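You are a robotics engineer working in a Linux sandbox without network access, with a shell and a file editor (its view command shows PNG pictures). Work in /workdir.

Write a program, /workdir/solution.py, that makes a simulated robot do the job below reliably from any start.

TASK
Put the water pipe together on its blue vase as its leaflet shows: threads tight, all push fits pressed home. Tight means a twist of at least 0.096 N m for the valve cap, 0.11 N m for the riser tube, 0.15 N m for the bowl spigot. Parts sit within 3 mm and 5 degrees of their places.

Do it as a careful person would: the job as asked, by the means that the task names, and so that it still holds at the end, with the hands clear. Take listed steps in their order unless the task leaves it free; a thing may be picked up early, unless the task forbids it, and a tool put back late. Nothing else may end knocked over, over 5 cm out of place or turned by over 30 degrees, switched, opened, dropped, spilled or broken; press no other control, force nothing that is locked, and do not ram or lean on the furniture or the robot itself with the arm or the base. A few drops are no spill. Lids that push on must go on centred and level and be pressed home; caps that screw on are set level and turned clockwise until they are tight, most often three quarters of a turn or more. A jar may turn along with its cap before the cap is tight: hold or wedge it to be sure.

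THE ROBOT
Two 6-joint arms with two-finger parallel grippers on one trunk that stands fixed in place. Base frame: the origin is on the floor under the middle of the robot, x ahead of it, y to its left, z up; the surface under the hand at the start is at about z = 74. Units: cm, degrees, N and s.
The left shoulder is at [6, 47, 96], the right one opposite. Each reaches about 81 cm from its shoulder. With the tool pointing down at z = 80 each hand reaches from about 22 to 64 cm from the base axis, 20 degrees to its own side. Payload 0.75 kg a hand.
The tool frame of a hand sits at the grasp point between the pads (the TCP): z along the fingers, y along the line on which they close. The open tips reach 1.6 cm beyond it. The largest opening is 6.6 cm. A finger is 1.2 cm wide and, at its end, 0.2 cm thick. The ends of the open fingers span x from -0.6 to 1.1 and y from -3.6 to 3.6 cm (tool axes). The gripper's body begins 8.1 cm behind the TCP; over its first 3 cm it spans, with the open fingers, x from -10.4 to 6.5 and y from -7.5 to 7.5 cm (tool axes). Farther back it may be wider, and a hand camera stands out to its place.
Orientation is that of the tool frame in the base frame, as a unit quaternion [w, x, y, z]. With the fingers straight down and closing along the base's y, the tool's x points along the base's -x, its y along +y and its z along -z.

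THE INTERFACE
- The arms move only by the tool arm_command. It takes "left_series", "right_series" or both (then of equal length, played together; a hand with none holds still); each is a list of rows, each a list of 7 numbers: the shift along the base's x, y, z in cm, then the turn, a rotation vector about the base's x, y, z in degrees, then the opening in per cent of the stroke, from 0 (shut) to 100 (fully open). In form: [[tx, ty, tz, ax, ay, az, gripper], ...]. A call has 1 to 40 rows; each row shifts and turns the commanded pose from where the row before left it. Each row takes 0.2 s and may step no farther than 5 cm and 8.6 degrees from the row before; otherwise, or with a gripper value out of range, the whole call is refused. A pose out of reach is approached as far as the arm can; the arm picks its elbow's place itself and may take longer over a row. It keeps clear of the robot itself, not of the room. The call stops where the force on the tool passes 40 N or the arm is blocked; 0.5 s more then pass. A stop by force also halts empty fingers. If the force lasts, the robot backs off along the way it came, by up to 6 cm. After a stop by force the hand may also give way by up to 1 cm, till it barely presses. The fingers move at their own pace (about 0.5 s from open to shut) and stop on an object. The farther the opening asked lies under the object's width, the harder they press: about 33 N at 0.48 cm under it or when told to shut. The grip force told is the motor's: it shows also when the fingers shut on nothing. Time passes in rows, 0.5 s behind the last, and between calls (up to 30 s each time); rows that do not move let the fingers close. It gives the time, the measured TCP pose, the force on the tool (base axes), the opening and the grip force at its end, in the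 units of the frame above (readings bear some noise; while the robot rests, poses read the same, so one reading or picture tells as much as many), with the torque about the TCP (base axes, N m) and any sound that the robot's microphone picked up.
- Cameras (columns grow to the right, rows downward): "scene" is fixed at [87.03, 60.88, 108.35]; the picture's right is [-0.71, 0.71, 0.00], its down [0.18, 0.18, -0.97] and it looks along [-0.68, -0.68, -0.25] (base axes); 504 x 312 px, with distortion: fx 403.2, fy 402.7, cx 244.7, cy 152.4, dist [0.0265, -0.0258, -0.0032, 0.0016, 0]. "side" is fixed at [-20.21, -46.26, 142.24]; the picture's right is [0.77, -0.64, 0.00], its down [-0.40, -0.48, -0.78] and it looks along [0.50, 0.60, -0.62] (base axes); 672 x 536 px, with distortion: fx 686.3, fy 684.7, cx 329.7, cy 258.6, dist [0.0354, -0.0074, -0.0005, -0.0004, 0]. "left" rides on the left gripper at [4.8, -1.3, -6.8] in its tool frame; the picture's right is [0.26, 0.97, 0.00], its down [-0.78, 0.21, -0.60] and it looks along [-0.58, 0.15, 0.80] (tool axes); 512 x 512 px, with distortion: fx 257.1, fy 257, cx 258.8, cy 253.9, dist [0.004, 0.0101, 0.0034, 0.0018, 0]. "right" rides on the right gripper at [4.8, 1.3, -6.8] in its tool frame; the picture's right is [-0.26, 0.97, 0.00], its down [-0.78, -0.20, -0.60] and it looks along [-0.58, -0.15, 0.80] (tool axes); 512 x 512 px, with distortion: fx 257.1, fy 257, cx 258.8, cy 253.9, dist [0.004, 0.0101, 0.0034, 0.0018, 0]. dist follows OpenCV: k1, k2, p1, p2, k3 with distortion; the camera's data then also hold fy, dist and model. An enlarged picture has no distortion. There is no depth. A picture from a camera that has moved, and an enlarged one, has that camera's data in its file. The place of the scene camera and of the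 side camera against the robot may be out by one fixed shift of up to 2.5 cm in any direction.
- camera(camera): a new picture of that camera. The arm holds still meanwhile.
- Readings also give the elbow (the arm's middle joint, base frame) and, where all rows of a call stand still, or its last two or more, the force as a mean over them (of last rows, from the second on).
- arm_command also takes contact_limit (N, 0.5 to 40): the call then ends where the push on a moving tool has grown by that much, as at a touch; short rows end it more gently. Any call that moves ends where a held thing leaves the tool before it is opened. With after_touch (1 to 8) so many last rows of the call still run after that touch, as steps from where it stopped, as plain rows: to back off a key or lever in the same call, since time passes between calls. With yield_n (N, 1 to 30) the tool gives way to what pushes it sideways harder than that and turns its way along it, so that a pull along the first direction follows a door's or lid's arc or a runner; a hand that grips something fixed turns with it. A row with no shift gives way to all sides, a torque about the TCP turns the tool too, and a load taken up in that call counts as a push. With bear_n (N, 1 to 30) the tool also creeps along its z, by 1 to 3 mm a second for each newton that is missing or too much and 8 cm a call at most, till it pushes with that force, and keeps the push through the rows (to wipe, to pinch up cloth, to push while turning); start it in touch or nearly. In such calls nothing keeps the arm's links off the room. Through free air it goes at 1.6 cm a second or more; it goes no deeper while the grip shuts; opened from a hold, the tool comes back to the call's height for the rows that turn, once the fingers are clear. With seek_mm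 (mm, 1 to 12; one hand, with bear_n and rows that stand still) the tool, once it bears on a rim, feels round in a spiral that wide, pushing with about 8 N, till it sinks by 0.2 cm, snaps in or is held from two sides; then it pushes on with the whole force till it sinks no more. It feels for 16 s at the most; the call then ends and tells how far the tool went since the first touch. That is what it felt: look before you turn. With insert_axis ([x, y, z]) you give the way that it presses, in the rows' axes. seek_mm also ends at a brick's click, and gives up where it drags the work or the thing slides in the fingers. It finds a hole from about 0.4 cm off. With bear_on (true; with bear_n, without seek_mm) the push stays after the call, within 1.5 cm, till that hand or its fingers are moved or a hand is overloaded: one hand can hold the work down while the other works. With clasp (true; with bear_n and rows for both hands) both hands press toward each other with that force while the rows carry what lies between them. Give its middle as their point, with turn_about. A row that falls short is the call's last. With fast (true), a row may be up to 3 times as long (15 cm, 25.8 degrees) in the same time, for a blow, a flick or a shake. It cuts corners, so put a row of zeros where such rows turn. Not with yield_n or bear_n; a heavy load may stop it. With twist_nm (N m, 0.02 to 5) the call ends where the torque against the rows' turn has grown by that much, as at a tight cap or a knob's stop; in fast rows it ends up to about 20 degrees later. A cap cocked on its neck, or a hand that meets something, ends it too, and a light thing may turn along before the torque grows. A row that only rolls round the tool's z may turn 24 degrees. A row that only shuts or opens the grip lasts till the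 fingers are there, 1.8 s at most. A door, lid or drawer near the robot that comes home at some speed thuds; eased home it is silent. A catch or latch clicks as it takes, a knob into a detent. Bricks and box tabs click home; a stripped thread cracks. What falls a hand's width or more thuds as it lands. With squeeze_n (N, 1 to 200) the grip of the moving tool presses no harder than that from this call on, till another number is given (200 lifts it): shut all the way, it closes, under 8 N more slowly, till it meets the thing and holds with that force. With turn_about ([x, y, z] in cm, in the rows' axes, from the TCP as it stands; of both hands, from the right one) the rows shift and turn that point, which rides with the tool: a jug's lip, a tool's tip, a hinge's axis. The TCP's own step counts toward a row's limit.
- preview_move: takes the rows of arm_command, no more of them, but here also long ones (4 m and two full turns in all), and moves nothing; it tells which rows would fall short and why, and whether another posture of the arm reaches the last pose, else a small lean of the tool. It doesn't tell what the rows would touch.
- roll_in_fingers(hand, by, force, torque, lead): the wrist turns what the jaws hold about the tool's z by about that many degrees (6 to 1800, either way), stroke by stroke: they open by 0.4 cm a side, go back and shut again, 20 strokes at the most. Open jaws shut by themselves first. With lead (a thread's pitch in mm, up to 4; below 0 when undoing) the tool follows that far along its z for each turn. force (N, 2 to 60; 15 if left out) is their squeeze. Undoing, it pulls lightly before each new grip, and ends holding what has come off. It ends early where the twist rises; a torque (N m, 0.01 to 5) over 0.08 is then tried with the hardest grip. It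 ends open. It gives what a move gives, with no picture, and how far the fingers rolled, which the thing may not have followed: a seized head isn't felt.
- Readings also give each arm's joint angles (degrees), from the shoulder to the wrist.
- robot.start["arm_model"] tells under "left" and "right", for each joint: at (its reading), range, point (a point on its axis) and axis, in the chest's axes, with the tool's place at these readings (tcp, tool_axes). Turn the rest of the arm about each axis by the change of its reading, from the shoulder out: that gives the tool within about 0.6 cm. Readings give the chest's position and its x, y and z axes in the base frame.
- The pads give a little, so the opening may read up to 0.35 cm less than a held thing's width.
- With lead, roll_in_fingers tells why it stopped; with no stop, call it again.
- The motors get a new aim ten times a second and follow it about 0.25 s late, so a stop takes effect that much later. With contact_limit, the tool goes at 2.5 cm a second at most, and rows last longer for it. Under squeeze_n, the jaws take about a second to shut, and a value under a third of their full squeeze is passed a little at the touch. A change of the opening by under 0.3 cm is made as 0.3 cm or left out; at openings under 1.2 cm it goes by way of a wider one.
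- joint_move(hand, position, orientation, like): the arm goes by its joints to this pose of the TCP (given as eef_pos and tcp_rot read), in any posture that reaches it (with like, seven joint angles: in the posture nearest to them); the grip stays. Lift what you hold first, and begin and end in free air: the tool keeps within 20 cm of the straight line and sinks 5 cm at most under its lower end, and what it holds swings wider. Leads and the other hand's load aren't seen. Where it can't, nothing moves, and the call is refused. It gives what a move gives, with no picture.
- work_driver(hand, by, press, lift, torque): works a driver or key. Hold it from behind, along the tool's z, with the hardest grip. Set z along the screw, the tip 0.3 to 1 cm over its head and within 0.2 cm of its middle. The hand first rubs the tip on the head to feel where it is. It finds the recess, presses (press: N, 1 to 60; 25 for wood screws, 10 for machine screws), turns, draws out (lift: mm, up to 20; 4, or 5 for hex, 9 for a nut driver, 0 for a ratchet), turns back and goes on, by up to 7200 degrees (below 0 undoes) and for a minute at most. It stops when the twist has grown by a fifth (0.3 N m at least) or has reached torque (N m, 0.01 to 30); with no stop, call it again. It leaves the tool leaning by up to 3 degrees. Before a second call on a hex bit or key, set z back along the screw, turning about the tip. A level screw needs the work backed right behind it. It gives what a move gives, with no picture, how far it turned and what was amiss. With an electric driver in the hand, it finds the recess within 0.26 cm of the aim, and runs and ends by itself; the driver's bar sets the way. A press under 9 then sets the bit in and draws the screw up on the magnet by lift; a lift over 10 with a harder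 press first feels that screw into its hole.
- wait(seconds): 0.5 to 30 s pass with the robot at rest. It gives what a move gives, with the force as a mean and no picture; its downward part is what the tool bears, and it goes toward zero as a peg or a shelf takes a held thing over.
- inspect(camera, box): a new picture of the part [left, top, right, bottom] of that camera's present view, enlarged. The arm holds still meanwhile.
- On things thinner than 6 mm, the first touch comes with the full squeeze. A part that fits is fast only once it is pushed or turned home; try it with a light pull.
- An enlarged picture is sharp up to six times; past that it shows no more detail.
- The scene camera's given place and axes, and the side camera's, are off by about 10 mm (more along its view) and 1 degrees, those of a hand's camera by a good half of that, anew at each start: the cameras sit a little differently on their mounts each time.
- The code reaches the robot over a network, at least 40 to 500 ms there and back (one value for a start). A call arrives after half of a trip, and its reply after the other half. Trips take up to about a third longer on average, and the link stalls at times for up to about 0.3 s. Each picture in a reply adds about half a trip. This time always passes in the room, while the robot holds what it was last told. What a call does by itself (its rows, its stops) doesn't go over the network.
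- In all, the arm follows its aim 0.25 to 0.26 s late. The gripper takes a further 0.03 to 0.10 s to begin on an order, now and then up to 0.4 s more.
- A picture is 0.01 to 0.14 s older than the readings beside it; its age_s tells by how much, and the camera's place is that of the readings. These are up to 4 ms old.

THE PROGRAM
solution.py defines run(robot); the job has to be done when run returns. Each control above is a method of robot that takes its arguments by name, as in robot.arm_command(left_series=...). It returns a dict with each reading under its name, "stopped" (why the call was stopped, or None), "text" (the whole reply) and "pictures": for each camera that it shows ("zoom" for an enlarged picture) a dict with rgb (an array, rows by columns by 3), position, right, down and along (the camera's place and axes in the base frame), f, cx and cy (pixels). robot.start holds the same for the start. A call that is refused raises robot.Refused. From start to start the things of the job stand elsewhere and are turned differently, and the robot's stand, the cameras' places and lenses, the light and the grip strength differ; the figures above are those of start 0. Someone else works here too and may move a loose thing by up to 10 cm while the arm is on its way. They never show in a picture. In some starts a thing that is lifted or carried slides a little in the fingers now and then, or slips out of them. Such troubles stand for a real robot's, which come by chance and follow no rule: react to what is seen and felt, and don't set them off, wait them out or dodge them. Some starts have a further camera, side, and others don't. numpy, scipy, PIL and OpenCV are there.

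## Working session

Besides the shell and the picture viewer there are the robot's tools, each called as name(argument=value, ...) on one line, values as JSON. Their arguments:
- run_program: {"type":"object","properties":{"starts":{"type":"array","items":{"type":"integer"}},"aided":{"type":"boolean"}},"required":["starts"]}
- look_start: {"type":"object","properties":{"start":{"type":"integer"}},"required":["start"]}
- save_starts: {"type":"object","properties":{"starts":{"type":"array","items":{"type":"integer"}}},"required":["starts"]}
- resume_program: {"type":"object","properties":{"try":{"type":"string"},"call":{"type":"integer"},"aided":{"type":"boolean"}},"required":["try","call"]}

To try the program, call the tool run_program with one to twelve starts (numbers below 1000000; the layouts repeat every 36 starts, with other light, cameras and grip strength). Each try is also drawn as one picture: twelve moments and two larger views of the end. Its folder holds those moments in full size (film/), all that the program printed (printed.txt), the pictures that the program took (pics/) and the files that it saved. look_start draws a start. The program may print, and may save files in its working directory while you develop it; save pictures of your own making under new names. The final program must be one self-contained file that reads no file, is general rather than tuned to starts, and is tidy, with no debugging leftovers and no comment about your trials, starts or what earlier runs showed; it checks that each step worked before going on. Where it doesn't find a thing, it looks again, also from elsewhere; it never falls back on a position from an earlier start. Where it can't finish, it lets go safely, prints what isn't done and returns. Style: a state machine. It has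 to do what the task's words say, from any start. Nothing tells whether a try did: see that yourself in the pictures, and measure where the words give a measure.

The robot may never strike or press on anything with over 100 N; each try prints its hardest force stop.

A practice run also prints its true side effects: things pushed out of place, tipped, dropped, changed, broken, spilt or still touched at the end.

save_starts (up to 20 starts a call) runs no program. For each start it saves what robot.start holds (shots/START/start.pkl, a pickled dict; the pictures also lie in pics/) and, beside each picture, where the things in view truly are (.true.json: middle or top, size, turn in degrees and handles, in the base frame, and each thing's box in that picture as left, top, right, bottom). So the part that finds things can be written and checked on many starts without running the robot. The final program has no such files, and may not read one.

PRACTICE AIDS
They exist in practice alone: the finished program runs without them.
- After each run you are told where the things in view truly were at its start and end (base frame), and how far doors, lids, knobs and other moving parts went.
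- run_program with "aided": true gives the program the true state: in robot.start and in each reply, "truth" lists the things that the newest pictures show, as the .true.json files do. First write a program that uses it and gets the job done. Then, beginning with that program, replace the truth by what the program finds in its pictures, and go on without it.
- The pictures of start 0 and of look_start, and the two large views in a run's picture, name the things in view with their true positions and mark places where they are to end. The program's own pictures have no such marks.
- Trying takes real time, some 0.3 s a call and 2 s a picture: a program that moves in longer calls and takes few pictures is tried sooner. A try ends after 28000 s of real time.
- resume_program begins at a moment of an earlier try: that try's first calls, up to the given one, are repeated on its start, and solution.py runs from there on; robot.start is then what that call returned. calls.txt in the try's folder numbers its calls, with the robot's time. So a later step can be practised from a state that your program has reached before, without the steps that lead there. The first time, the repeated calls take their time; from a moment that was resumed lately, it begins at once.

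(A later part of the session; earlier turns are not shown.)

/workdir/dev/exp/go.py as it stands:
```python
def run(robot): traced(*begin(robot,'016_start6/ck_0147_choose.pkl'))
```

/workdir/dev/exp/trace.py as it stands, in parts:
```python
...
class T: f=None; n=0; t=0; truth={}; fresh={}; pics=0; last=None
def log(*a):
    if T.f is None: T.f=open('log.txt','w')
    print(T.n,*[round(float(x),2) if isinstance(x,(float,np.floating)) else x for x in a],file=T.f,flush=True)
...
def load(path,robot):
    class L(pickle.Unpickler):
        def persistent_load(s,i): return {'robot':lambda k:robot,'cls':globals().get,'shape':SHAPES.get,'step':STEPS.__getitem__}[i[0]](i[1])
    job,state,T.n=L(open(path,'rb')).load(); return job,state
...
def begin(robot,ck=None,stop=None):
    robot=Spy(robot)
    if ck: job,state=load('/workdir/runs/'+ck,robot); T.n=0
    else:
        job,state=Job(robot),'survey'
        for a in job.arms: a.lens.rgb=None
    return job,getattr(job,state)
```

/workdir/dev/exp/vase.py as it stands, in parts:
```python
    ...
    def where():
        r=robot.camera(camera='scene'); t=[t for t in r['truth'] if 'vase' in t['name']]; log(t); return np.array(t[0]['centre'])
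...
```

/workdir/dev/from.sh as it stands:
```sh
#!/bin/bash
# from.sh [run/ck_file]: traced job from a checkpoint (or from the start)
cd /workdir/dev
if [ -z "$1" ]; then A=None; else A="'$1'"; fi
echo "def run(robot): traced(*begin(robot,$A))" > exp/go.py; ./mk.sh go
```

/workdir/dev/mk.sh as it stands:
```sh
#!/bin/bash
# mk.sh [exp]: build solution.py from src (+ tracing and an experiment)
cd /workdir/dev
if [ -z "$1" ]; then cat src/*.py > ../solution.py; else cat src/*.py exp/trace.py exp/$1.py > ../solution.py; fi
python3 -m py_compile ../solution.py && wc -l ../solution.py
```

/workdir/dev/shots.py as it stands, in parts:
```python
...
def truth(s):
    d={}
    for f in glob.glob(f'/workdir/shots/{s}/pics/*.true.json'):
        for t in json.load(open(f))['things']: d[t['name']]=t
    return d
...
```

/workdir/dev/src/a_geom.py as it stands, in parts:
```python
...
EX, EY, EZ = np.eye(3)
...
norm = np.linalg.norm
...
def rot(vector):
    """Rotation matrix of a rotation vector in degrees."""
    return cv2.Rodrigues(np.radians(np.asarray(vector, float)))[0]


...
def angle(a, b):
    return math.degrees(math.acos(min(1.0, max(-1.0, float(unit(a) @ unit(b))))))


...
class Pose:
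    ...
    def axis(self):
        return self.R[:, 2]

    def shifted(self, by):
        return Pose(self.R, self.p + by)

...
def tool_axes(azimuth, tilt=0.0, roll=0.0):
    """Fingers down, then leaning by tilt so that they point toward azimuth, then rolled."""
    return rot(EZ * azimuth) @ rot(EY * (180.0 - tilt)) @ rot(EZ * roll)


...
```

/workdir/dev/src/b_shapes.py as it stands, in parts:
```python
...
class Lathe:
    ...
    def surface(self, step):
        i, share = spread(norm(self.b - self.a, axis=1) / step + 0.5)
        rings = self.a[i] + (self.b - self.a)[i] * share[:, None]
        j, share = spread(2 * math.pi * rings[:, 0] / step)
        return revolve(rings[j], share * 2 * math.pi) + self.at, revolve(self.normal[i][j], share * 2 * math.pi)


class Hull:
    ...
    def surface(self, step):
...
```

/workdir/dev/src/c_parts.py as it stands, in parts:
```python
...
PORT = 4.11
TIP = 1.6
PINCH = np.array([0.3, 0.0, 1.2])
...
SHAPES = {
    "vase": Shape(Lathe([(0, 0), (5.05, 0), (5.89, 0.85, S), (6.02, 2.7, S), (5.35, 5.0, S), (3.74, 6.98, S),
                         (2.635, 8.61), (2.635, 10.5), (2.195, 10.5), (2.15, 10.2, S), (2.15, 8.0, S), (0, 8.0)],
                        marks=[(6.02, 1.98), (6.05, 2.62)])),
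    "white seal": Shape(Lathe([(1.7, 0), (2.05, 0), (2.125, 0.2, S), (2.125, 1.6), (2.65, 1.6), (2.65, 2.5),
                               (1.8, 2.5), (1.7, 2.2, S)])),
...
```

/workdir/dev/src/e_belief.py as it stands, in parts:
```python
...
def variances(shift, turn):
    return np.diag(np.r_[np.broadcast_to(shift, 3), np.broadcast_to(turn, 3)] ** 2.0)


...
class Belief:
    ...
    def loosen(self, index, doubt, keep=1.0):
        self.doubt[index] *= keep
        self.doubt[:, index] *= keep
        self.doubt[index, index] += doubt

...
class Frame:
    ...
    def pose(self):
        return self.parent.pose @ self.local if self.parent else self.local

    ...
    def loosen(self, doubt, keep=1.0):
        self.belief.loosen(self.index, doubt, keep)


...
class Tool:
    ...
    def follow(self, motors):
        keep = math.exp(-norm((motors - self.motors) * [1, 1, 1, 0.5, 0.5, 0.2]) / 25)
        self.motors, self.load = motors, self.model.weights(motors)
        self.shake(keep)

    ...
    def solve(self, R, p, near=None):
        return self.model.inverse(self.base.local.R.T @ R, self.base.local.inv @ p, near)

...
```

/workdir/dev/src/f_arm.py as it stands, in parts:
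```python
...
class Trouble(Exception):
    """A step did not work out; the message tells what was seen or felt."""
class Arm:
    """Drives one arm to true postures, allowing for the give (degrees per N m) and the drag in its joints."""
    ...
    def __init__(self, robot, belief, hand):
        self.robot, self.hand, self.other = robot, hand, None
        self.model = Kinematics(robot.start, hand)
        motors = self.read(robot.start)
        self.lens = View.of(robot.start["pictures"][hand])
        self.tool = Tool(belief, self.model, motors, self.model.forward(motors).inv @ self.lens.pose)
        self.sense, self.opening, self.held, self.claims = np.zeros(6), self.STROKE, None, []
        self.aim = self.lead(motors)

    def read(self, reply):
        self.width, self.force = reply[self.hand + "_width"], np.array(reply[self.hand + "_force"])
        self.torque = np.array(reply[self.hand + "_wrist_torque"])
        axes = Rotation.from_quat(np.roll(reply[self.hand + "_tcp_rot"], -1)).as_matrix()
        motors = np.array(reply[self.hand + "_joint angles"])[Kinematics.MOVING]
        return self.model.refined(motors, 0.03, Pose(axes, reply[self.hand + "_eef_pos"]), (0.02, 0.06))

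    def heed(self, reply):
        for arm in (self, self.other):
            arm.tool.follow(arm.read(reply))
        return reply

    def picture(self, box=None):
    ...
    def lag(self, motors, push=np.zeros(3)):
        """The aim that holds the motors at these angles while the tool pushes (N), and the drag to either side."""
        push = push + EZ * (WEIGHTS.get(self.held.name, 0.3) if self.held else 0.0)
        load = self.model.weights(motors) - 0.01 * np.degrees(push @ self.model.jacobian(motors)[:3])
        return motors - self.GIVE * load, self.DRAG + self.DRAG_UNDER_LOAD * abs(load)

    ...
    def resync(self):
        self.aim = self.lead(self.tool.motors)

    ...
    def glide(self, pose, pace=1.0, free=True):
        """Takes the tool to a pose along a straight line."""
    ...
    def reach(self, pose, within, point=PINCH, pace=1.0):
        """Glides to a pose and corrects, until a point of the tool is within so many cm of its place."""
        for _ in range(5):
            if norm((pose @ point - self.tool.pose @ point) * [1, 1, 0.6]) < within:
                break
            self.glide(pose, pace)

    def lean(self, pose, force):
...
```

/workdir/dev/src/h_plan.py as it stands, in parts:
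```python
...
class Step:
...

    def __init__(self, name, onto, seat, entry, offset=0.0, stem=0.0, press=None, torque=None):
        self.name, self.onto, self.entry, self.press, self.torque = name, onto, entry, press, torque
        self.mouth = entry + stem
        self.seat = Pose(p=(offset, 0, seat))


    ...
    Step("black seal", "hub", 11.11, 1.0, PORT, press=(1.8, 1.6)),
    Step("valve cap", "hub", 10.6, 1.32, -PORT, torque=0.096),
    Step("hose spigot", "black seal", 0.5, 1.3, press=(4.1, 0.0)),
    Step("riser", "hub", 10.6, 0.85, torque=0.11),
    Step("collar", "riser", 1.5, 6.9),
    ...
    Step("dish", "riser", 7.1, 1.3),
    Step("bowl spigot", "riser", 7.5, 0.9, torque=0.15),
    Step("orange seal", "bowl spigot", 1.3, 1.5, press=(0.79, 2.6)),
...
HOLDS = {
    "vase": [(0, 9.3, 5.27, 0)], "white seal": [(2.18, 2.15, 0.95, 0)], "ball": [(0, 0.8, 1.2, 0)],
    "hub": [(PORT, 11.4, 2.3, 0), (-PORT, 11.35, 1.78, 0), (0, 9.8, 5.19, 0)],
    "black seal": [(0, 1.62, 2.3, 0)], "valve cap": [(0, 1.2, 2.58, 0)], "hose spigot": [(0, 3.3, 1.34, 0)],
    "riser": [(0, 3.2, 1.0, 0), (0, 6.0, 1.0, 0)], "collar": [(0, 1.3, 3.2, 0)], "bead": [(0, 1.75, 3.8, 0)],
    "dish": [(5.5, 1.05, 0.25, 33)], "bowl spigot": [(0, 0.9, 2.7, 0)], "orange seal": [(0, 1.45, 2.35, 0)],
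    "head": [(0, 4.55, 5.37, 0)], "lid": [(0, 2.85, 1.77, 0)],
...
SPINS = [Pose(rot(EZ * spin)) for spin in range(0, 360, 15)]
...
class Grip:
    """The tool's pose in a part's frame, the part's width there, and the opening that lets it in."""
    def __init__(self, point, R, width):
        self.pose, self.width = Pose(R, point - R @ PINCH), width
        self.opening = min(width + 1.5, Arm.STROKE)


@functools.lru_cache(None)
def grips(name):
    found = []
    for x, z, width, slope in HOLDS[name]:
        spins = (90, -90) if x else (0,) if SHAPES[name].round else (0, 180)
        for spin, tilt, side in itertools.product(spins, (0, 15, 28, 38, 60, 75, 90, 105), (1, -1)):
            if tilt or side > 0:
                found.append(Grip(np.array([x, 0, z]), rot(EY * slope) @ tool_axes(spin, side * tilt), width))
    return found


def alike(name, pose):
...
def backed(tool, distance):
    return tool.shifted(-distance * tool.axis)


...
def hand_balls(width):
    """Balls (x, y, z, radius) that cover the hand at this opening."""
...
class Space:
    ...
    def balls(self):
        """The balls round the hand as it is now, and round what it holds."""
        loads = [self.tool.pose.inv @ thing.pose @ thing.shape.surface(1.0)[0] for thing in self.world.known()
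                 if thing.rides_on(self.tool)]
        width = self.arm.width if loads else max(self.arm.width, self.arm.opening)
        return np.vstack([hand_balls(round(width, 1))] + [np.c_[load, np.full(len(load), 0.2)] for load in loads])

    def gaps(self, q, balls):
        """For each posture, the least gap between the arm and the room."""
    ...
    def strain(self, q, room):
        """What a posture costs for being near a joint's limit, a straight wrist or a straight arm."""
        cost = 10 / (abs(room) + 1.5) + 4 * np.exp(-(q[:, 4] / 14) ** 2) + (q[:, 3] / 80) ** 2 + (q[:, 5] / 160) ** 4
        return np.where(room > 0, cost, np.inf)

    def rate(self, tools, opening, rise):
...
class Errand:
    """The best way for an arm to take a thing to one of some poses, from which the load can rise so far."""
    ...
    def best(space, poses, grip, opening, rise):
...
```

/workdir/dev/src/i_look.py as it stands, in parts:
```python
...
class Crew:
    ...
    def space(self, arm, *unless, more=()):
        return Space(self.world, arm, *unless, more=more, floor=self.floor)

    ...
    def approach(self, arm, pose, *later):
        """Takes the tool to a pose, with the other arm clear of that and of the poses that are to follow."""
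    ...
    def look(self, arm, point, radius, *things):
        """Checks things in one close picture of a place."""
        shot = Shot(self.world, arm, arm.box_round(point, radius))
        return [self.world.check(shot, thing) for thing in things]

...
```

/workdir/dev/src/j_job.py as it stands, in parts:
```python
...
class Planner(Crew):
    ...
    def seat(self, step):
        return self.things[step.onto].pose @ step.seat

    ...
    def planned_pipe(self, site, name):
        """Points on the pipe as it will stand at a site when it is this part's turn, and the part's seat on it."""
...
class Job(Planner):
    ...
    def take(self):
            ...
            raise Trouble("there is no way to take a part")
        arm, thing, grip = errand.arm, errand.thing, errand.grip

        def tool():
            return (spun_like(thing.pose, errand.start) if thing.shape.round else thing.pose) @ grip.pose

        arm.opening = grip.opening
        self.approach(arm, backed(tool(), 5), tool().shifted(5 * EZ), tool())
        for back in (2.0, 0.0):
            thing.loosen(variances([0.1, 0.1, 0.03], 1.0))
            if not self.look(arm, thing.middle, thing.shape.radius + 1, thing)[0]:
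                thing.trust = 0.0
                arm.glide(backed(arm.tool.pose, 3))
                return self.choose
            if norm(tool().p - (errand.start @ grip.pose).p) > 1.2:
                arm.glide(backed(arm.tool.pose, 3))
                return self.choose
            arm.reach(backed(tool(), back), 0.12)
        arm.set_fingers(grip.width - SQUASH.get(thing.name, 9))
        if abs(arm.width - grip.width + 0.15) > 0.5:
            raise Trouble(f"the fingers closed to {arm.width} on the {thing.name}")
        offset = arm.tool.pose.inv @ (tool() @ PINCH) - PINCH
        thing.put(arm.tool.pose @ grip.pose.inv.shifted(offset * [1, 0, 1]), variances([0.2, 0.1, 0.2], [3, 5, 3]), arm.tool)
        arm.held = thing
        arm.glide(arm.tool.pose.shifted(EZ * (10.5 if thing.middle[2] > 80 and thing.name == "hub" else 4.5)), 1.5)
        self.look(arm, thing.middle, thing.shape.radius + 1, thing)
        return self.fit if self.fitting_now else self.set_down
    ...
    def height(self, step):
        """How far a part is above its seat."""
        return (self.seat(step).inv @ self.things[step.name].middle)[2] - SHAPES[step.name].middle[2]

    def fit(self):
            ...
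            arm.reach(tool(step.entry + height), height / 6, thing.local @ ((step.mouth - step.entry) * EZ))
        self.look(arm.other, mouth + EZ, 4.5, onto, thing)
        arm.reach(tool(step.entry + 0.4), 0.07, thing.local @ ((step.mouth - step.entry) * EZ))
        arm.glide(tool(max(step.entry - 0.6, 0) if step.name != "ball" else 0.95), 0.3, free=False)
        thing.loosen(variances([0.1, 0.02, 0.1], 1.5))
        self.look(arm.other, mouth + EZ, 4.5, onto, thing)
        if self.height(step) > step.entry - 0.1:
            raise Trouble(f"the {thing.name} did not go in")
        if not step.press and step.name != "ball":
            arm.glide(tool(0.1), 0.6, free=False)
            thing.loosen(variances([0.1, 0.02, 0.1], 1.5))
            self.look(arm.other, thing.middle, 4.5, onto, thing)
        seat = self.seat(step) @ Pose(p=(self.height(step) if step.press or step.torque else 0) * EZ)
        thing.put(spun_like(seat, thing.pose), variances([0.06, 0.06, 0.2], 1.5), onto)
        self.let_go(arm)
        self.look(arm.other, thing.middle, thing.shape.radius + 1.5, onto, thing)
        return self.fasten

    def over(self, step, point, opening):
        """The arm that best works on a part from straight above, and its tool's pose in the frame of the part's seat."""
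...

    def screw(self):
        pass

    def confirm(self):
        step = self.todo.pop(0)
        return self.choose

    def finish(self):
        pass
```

View /tmp/m.png

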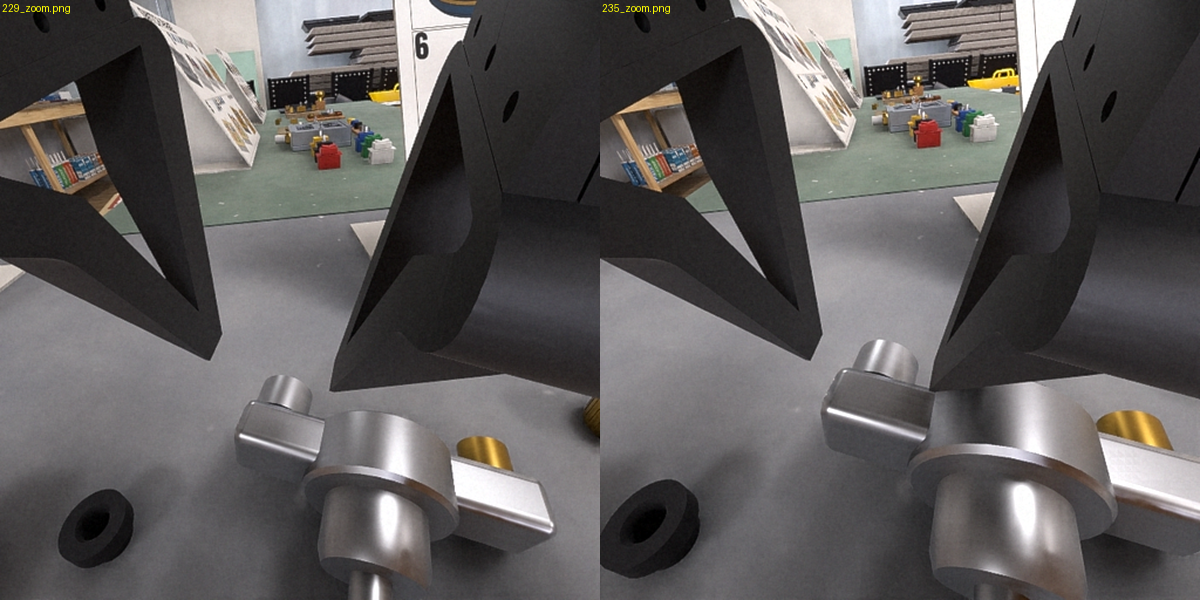

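```bash
cd /workdir/dev; python3 - <<'E'
import re
def sub(f,a,b,n=1):
    s=open(f).read(); assert s.count(a)>=1,(f,a); open(f,'w').write(s.replace(a,b) if n==0 else s.replace(a,b,n))
sub('src/f_arm.py','''        for _ in range(5):
            if norm((pose @ point - self.tool.pose @ point) * [1, 1, 0.6]) < within:
                break
            self.glide(pose, pace)
''','''        miss = pose @ point - self.tool.pose @ point
        for attempt in range(6):
            if norm(miss * [1, 1, 0.6]) < within * (1 + attempt / 8):
                break
            self.glide(pose, pace)
            before, miss = miss, pose @ point - self.tool.pose @ point
            if attempt and norm(miss) > 0.5 and norm(miss - before) < 0.1:
                raise Trouble(f"the {self.hand} hand met something on its way")
''')
sub('src/f_arm.py','''            arm.tool.follow(arm.read(reply))
''','''            arm.tool.follow(arm.read(reply))
        self.sounds += str(reply.get("heard") or "")
''')
sub('src/f_arm.py','''self.robot, self.hand, self.other = robot, hand, None''','''self.robot, self.hand, self.other, self.sounds = robot, hand, None, ""''')
sub('src/h_plan.py','''                found.append(Grip(np.array([x, 0, z]), rot(EY * slope) @ tool_axes(spin, side * tilt), width))
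    return found
''','''                found.append(Grip(np.array([x, 0, z]), rot(EY * slope) @ tool_axes(spin, side * tilt), width))
    body = cKDTree(SHAPES[name].surface(0.15)[0])
    return [grip for grip in found if grip.gap(body) > 0.1]
''')
sub('src/h_plan.py','''        self.opening = min(width + 1.5, Arm.STROKE)
''','''        self.opening = min(width + 1.5, Arm.STROKE)

    def gap(self, body):
        """The least gap to the part's own points as the hand comes in and the fingers begin to close."""
        stages = [(back, hand_balls(self.opening)) for back in (0, 0.7, 1.5, 3)] + [(0, hand_balls(self.width + 0.7))]
        return min((body.query(backed(self.pose, back) @ balls[:, :3])[0] - balls[:, 3]).min() for back, balls in stages)
''')
sub('src/h_plan.py','(PORT, 11.4, 2.3, 0), (-PORT, 11.35, 1.78, 0)','(PORT, 11.55, 2.3, 0), (-PORT, 11.5, 1.78, 0)')
sub('src/h_plan.py','"orange seal": [(0, 1.45,','"orange seal": [(0, 1.6,')
sub('src/h_plan.py','(0, 15, 28, 38, 60, 75, 90, 105)','(0, 15, 28, 40, 52, 64, 76, 90, 105)')
sub('src/h_plan.py','''        return np.where(room > 0, cost, np.inf)
''','''        straight = 10 * np.exp((math.degrees(self.tool.model.crank) + 10 - q[:, 2]) / 14)
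        return np.where(room > 0, cost + straight, np.inf)
''')
sub('src/j_job.py','''            arm.reach(backed(tool(), back), 0.12)
''','''            arm.reach(backed(tool(), back), 0.2 + back / 10)
        arm.reach(tool(), 0.13)
''')
sub('src/j_job.py','for back in (2.0, 0.0):','for back in (2.2, 0.6):')
sub('src/j_job.py','''        if not step.press and step.name != "ball":
            arm.glide(tool(0.1), 0.6, free=False)
''','''        if step.name != "ball":
            arm.glide(tool(0.15), 0.6, free=False)
''')
sub('src/j_job.py','''    def screw(self):
        pass
''','''    def screw(self):
        step = self.todo[0]
        thing, onto = self.things[step.name], self.things[step.onto]
        z, width = step.pinch
        arm, way = self.over(step, [0, 0, z + TIP], width + 0.9)

        def tool(height):
            return self.seat(step) @ way.shifted(height * EZ)

        arm.opening = width + 1.5
        clear = self.height(step) + thing.shape.height - z
        self.approach(arm, tool(clear + 2.5), tool(0))
        self.look(arm, thing.pose @ (z * EZ), thing.shape.radius + 1, thing)
        arm.reach(tool(self.height(step) + 0.6), 0.2)
        arm.reach(tool(self.height(step)), 0.08)
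        for _ in range(6):
            reply = arm.heed(arm.robot.roll_in_fingers(hand=arm.hand, by=180, force=15, torque=1.3 * step.torque, lead=1.5))
            log(reply["text"][:900])
            thing.loosen(variances([0.03, 0.03, 0.3], 1.0))
            self.things["vase"].loosen(variances([0.1, 0.1, 0.01], [0.1, 0.1, 3.0]))
            self.look(arm.other, thing.pose @ (z * EZ), 6.5, self.things["hub"], thing)
        arm.opening = width + 1.2
        arm.resync()
        arm.glide(tool(clear + 3))
''')
sub('src/h_plan.py','press=None, torque=None):','press=None, torque=None, pinch=None):')
sub('src/h_plan.py','self.mouth = entry + stem','self.mouth, self.pinch = entry + stem, pinch')
sub('src/h_plan.py','torque=0.096)','torque=0.096, pinch=(0.7, 2.58))')
sub('src/h_plan.py','torque=0.11)','torque=0.11, pinch=(5.6, 1.0))')
sub('src/h_plan.py','torque=0.15)','torque=0.15, pinch=(0.45, 2.7))')
s=open('exp/trace.py').read()
s+='''_play=Arm.play
def play(arm,aims,pace,**k):
    a,m,t=arm.aim.copy(),arm.tool.motors.copy(),T.t; r=_play(arm,aims,pace,**k)
    with open('moves.pk','ab') as f: pickle.dump((T.n,arm.hand,t,T.t,a,np.array(aims),m,arm.tool.motors.copy(),arm.sense.copy(),arm.lag(m),arm.lag(arm.tool.motors),sys._getframe(1).f_code.co_name,sys._getframe(1).f_locals.get('free')),f)
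    return r
Arm.play=play
'''
open('exp/trace.py','w').write(s)
open('ed.py','w').write('''def sub(f,a,b,n=1):
    f='/workdir/dev/'+(f if '/' in f else 'src/'+[x for x in __import__('os').listdir('/workdir/dev/src') if x.startswith(f+'_')][0])
    s=open(f).read(); assert s.count(a)>=1,(f,a); assert n==0 or s.count(a)==1,('many',a); open(f,'w').write(s.replace(a,b))
''')
E
cat lib.py | head -30; python3 - <<'E'
import sys; sys.path.insert(0,'/workdir/dev')
from lib import *
for n in HOLDS:
    print(n,[(round(float((g.pose@PINCH)[0]),1),int(round(angle(g.pose.axis,-EZ)))) for g in grips(n)][:40] if n=='hub' else [int(round(angle(g.pose.axis,-EZ))) for g in grips(n)])
E
./from.sh 019_start6/ck_0046_choose.pkl; head -5 ../runs/019_start6/calls.txt; grep -c . ../runs/019_start6/calls.txt; tail -3 ../runs/019_start6/calls.txt
```

```text
import glob,pickle,json,sys,os,time
os.environ.setdefault('OPENBLAS_NUM_THREADS','1')
for _f in sorted(glob.glob('/workdir/dev/src/*.py')): exec(compile(open(_f).read(),_f,'exec'))
from scipy.optimize import least_squares, linear_sum_assignment
HOOK=[lambda *a:0]
np.set_printoptions(precision=2,suppress=True,linewidth=200)
def load_pic(path):
    p=json.load(open(path[:-4]+'.json')); p={k:(np.array(v) if isinstance(v,list) else v) for k,v in p.items()}
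    p['rgb']=cv2.imread(path)[...,::-1].copy(); return p
def montage(ims,cols,path,size=None):
    if size: ims=[cv2.resize(i,(size,size*i.shape[0]//i.shape[1]),interpolation=cv2.INTER_AREA) for i in ims]
    h=max(i.shape[0] for i in ims);w=max(i.shape[1] for i in ims)
    W=np.zeros((-(-len(ims)//cols)*h,cols*w,3),np.uint8)
    for k,i in enumerate(ims): W[k//cols*h:k//cols*h+i.shape[0],k%cols*w:k%cols*w+i.shape[1]]=i
    cv2.imwrite(path,W[...,::-1])
def draw(view,shape,pose,im=None,blockers=(),col=(0,255,0),k=1):
    if im is None: im=cv2.resize(view.rgb,None,fx=k,fy=k,interpolation=cv2.INTER_CUBIC)
    o=Outline(view,shape,pose,blockers,4/k)
    for (u,v),t in zip((o.uv+.5)*k-.5,o.outer): cv2.circle(im,(int(u*16),int(v*16)),10,col if t else (255,0,255),-1,cv2.LINE_AA,4)
    return im
def crop(view,shape,pose,size=400,blockers=()):
    uv=view.project(pose@shape.surface(.25)[0]); lo,hi=uv.min(0),uv.max(0); s=(hi-lo).max()*1.15; c=(lo+hi)/2; k=size/s
    M=np.array([[k,0,size/2-k*c[0]],[0,k,size/2-k*c[1]]])
    v=View(cv2.warpAffine(view.rgb,M,(size,size),flags=cv2.INTER_CUBIC),view.f*k,*(M@np.r_[view.centre,1]),view.pose)
    return np.ascontiguousarray(draw(v,shape,pose,blockers=blockers)[::-1,::-1])
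def label(im,t): cv2.putText(im,t,(3,14),0,.45,(255,255,0),1); return im
NAME={'water pipe vase':'vase','large white seal':'white seal','water pipe hub':'hub','valve ball':'ball','small black seal':'black seal','valve cap':'valve cap','hose spigot':'hose spigot','riser tube':'riser','brass collar':'collar','green stem bead':'bead','coal dish':'dish','bowl spigot':'bowl spigot','orange bowl seal':'orange seal','clay pipe head':'head','coal lid':'lid'}
def plot(rows,path,w=1500,h=170):
    W=np.full((h*len(rows),w,3),255,np.uint8)
    for k,(name,series) in enumerate(rows):
vase [0, 15, 15, 28, 28, 40, 40, 52, 52, 64, 64, 76, 76, 90, 90, 105]
white seal [0, 15, 15, 28, 28, 0, 15, 15, 28, 28]
ball [0, 15, 15, 28, 28, 40, 40, 52, 52, 64, 64, 76, 76, 90, 90, 105, 105]
hub [(4.1, 0), (4.1, 15), (4.1, 15), (4.1, 28), (4.1, 28), (4.1, 40), (4.1, 40), (4.1, 52), (4.1, 52), (4.1, 64), (4.1, 64), (4.1, 76), (4.1, 0), (4.1, 15), (4.1, 15), (4.1, 28), (4.1, 28), (4.1, 40), (4.1, 40), (4.1, 52), (4.1, 52), (4.1, 64), (4.1, 64), (4.1, 76), (-4.1, 0), (-4.1, 15), (-4.1, 15), (-4.1, 28), (-4.1, 28), (-4.1, 40), (-4.1, 40), (-4.1, 52), (-4.1, 52), (-4.1, 64), (-4.1, 64), (-4.1, 76), (-4.1, 0), (-4.1, 15), (-4.1, 15), (-4.1, 28)]
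black seal [0, 15, 15, 28, 28, 40, 40, 52, 52, 64, 64, 76, 76, 90, 90, 105, 105]
valve cap [0, 15, 15, 28, 28, 40, 40, 52, 52, 64, 64, 76, 76, 90, 90, 105, 105]
hose spigot [0, 15, 15, 28, 28, 40, 40, 52, 52, 64, 64, 76, 76, 90, 90, 105, 105]
riser [0, 15, 15, 28, 28, 40, 40, 52, 52, 64, 64, 76, 76, 90, 90, 105, 105, 0, 15, 15, 28, 28, 40, 40, 52, 52, 64, 64, 76, 76, 90, 90, 105, 105]
collar [0, 15, 15, 28, 28, 40, 40, 52, 52, 64, 64, 76, 76, 90, 90, 105, 105]
bead [0, 15, 15, 28, 28, 40, 40, 52, 52, 64, 64, 76, 76, 90, 90, 105, 105]
dish [33, 36, 36, 42, 42, 50, 50, 59, 59, 68, 33, 36, 36, 42, 42, 50, 50, 59, 59, 68]
bowl spigot [0, 15, 15, 28, 28, 40, 40, 52, 52, 64, 64, 76, 76, 90, 90, 105, 105]
orange seal [0, 15, 15, 28, 28, 40, 40, 52, 52, 64, 64, 76, 76, 90, 90, 105, 105]
head [0, 15, 15, 28, 28, 40, 40, 52, 52, 64, 64, 76, 76, 90, 90, 105, 105]
lid [0, 15, 15, 28, 28, 40, 40, 52, 52, 64, 64, 76, 76, 90, 90]
2075 ../solution.py
1 1.1 s arm_command
2 1.4 s inspect
3 2.9 s arm_command
4 3.1 s inspect
5 4.5 s arm_command
207
205 272.6 s arm_command
206 274.0 s arm_command
207 275.2 s arm_command
```

```bash
cd /workdir/dev; python3 - <<'E'
from ed import sub
sub('exp/trace.py',"robot); T.n=0","robot); T.n+=147*ck.startswith('019')")
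s=open('exp/trace.py').read()+"Arm.sounds=''\n"; open('exp/trace.py','w').write(s)
E
./from.sh 019_start6/ck_0046_choose.pkl
```

```text
2076 ../solution.py
```

resume_program(try="019_start6", call=193, aided=true)

```text
start 6: the program ran to its end; ended at 255 s after 0 calls; force stops 0; side effects: none; picture: runs/020_start6/film.png
truly, at the start (base frame, cm): water pipe vase middle [40.8, -13.7, 79.2], turned -88.0 degrees; valve ball middle [38.5, 5.5, 76.8], turned -90.0 degrees; brass collar middle [57.4, -13.8, 75.3], turned 17.0 degrees; green stem bead middle [35.8, -40.1, 75.5], turned -179.0 degrees; coal dish middle [53.2, -31.2, 74.8], turned 87.0 degrees; coal lid middle [39.1, -26.6, 75.6], turned -111.0 degrees; large white seal middle [48.1, -2.7, 75.2], turned 95.0 degrees; water pipe hub middle [50.0, 9.4, 76.6], turned 72.0 degrees; valve cap middle [55.7, -4.0, 75.0], turned -15.0 degrees; small black seal middle [53.1, 19.0, 74.9], turned -11.0 degrees; hose spigot middle [24.7, -38.2, 74.9], turned -95.0 degrees; riser tube middle [22.6, -17.3, 75.0], turned 115.0 degrees; bowl spigot middle [27.5, 15.9, 75.4], turned -9.0 degrees; orange bowl seal middle [42.4, -35.4, 75.0], turned -72.0 degrees; clay pipe head middle [26.9, -29.3, 76.6], turned -14.0 degrees; oak cap rail middle [40.5, 24.9, 75.3], turned 0.0 degrees
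truly, at the end (base frame, cm): water pipe vase middle [40.7, -13.7, 79.2], turned -88.0 degrees; valve ball middle [38.5, 5.5, 76.8], turned -90.0 degrees; brass collar middle [57.4, -13.8, 75.3], turned 17.0 degrees; green stem bead middle [35.8, -40.1, 75.5], turned -179.0 degrees; coal dish middle [53.2, -31.2, 74.8], turned 87.0 degrees; coal lid middle [39.1, -26.6, 75.6], turned -111.0 degrees; large white seal middle [40.7, -13.7, 84.2], turned 29.0 degrees; water pipe hub middle [50.0, 9.4, 76.6], turned 72.0 degrees; valve cap middle [55.7, -4.0, 75.0], turned -15.0 degrees; small black seal middle [53.1, 19.0, 74.9], turned -11.0 degrees; hose spigot middle [24.7, -38.2, 74.9], turned -95.0 degrees; riser tube middle [22.6, -17.3, 75.0], turned 115.0 degrees; bowl spigot middle [27.5, 15.9, 75.4], turned -9.0 degrees; orange bowl seal middle [42.4, -35.4, 75.0], turned -72.0 degrees; clay pipe head middle [26.9, -29.3, 76.6], turned -14.0 degrees; oak cap rail middle [40.5, 24.9, 75.3], turned 0.0 degrees
```

```bash
cd /workdir/dev; ./lg 020
```

```text
193 STATE choose hub 0s cpu 0
193 STATE take hub 0s cpu 1
193 Traceback (most recent call last):
 File "solution.py" line 2058 in traced
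 try: state=state()
 ~~~~~^^
 File "solution.py" line 1826 in take
 raise Trouble("there is no way to take a part")
<run_path>.Trouble: there is no way to take a part
```

```bash
cd /workdir/dev; cat > ck.py <<'E'
import glob,os,sys,time
os.environ.setdefault('OPENBLAS_NUM_THREADS','1')
for _f in sorted(glob.glob('/workdir/dev/src/*.py'))+['/workdir/dev/exp/trace.py']: exec(compile(open(_f).read(),_f,'exec'))
T.f=sys.stdout
def job_of(p): return load('/workdir/runs/'+p,None)[0]
E
python3 - <<'E'
import sys; sys.path.insert(0,'/workdir/dev')
from ck import *
job=job_of('019_start6/ck_0046_choose.pkl')
hub=job.things['hub']; print(hub.pose.p,hub.pose.R)
step=job.todo[0]; pipe,seat=job.planned_pipe(job.things['vase'].pose.p,'hub')
for arm in job.arms:
    sp=job.space(arm,hub,more=pipe)
    for g in grips('hub'):
        t=hub.pose@g.pose
        if t.axis[2]>-.3: continue
        q,room=arm.tool.solve(t.R,t.p)
        print(arm.hand,(g.pose@PINCH)[0].round(1),round(angle(g.pose.axis,-EZ)),round(angle(t.axis,-EZ)),q,round(room),sp.gaps(q[None],hand_balls(g.opening)),Errand.best(sp,[hub.pose],g,g.opening,4)[0],Errand.best(sp,[seat@s for s in SPINS],g,g.opening,10.5)[0])
E
```

```text
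[44.37 11.49 76.49] [[ 0.31 -0.06  0.95]
 [ 0.94 -0.15 -0.31]
 [ 0.16  0.99  0.01]]
left 4.1 28 62 [  32.05   85.03   11.23   14.16  144.66 -153.94] -212 [1.68] inf inf
left 4.1 40 50 [  32.9    82.61   11.23    8.14  135.92 -157.82] -186 [2.03] inf 6.929915003223031
left 4.1 52 38 [  33.88   80.5    11.23    3.49  126.72 -160.03] -154 [1.05] inf 4.186266162935253
left 4.1 64 27 [  34.98   78.78   11.23   -0.47  117.08 -161.17] -118 [0.6] inf 4.749764092952943
left 4.1 28 62 [ 31.95  85.38  11.23  13.89 144.35  25.74] -215 [-0.46] inf inf
left 4.1 40 50 [ 32.78  82.92  11.23   7.96 135.62  21.95] -190 [1.98] inf 7.000585309731576
left 4.1 52 38 [ 33.74  80.76  11.23   3.37 126.46  19.77] -159 [1.1] inf 3.8777659763299948
left 4.1 64 27 [ 34.83  78.99  11.23  -0.55 116.87  18.66] -123 [0.58] inf 4.845597267928002
left 4.1 76 16 [ 36.03  77.71  11.23  -4.19 106.82  18.37] -85 [0.99] inf 4.830979808632934
left -4.1 28 62 [  37.54   85.73   11.23   21.52  142.33 -145.57] -236 [-0.35] inf inf
left -4.1 40 50 [  38.52   83.4    11.23   13.9   134.07 -150.26] -211 [-1.58] inf 6.630224766704709
left -4.1 52 38 [  39.68   81.38   11.23    7.84  125.27 -153.02] -180 [-1.9] inf 4.218933722765233
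left -4.1 64 27 [  41.01   79.76   11.23    2.59  115.99 -154.45] -146 [-1.26] inf 4.695316734512371
left -4.1 28 62 [ 37.42  86.07  11.23  21.21 142.06  34.05] -239 [-0.32] inf inf
left -4.1 40 50 [ 38.37  83.7   11.23  13.69 133.81  29.45] -214 [-1.65] inf 6.866940171382471
left -4.1 52 38 [ 39.51  81.63  11.23   7.69 125.04  26.74] -185 [-1.84] inf 3.787893706713992
left -4.1 64 27 [ 40.82  79.95  11.23   2.49 115.8   25.33] -151 [-1.47] inf 4.7914365411493405
left -4.1 76 16 [ 42.3   78.78  11.23  -2.38 106.11  24.96] -113 [-0.97] inf 4.73431124425348
right 4.1 28 62 [  37.43   84.62   11.24   55.82  112.65 -120.7 ] -256 [-1.85] inf 2.1287839193035754
right 4.1 40 50 [  38.69   82.31   11.24   45.94  106.91 -121.65] -234 [-1.3] inf 2.615857793604729
right 4.1 52 38 [  40.45   80.31   11.24   36.14  100.97 -121.46] -211 [-0.04] inf 3.189092768681058
right 4.1 64 27 [  42.7    78.74   11.24   26.15   94.99 -120.14] -188 [0.51] inf 3.7841616381058945
right 4.1 28 62 [ 37.3   84.95  11.24  55.66 112.57  58.93] -258 [-1.87] inf 1.8725762561474868
right 4.1 40 50 [ 38.49  82.61  11.24  45.82 106.85  57.98] -237 [-1.36] inf 2.7634741767780358
right 4.1 52 38 [ 40.18  80.56  11.24  36.06 100.93  58.17] -214 [-0.11] inf 3.531515382502575
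right 4.1 64 27 [42.37 78.93 11.24 26.12 94.97 59.49] -191 [0.65] inf 4.071841536558701
right 4.1 76 16 [44.99 77.81 11.24 15.73 89.19 61.97] -170 [-0.55] inf 3.5431899535756375
right -4.1 28 62 [  34.08   86.02   11.24   54.09  114.57 -124.04] -192 [-0.99] inf 2.132029353324055
right -4.1 40 50 [  35.36   83.57   11.24   44.67  108.39 -125.04] -168 [-0.81] inf 2.622125353280175
right -4.1 52 38 [  37.18   81.44   11.24   35.35  101.96 -124.84] -143 [0.34] inf 3.198002108874186
right -4.1 64 27 [  39.54   79.76   11.24   25.82   95.46 -123.43] -118 [1.24] inf 3.793914993291348
right -4.1 28 62 [ 33.95  86.38  11.24  53.91 114.47  55.56] -195 [-1.11] inf 1.8722540816935611
right -4.1 40 50 [ 35.15  83.88  11.24  44.53 108.31  54.57] -171 [-1.01] inf 2.7442506344899646
right -4.1 52 38 [ 36.9   81.7   11.24  35.26 101.91  54.77] -147 [0.44] inf 3.5412904429796326
right -4.1 64 27 [39.19 79.95 11.24 25.78 95.44 56.17] -122 [1.34] inf 4.072309324505445
right -4.1 76 16 [41.97 78.76 11.24 15.8  89.09 58.81] -98 [1.66] inf 3.542253204682914
```

View /workdir/runs/019_start6/film/07_245s.png

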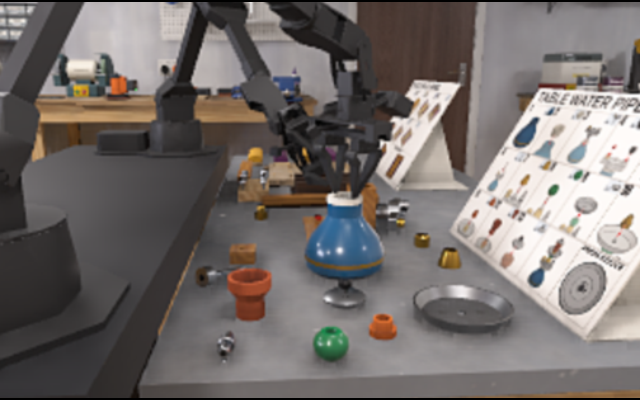

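```bash
cd /workdir/dev; ls; cat shots.py; python3 -c "
from shots import *
print(truth(6))" | cut -c1-900; cat t_plan.py 2>/dev/null
```

```text
armerr.pkl
armerr.py
armfit.py
calfinger.py
calgen.py
calrack.py
calshape.py
ck.py
ed.py
exp
fake.py
fingerposes.pkl
from.sh
lg
lib.py
mk.sh
mont.py
rackviews.pkl
shapes.pkl
shots.py
src
t_ekf.py
t_scan.py
import json,glob,pickle
def truth(s):
    d={}
    for f in glob.glob(f'/workdir/shots/{s}/pics/*.true.json'):
        for t in json.load(open(f))['things']: d[t['name']]=t
    return d
def start(s): return pickle.load(open(f'/workdir/shots/{s}/start.pkl','rb'))
{'water pipe vase': {'name': 'water pipe vase', 'centre': [40.8, -13.7, 79.2], 'size': [12.2, 12.2, 10.5], 'yaw': -88.0, 'tilt': 0, 'foot_top_z': [74.0, 84.5], 'box': [-4, 33, 135, 164]}, 'valve ball': {'name': 'valve ball', 'centre': [38.5, 5.5, 76.8], 'size': [1.2, 1.2, 1.2], 'yaw': -90.0, 'tilt': 0, 'foot_top_z': [76.2, 77.4], 'box': [236, 141, 247, 152]}, 'brass collar': {'name': 'brass collar', 'centre': [57.4, -13.8, 75.3], 'size': [3.6, 3.6, 2.6], 'yaw': 17.0, 'tilt': 0, 'foot_top_z': [74.0, 76.6]}, 'green stem bead': {'name': 'green stem bead', 'centre': [35.8, -40.1, 75.5], 'size': [3.9, 3.9, 3.0], 'yaw': -179.0, 'tilt': 0, 'foot_top_z': [74.0, 77.0]}, 'coal dish': {'name': 'coal dish', 'centre': [53.2, -31.2, 74.8], 'size': [12.0, 12.0, 1.6], 'yaw': 87.0, 'tilt': 0, 'foot_top_z': [74.0, 75.6]}, 'coal lid': {'name': 'coal lid', 'centre': [39.1, -26.6, 75.6], 'size': [5.6, 5.6, 3
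```

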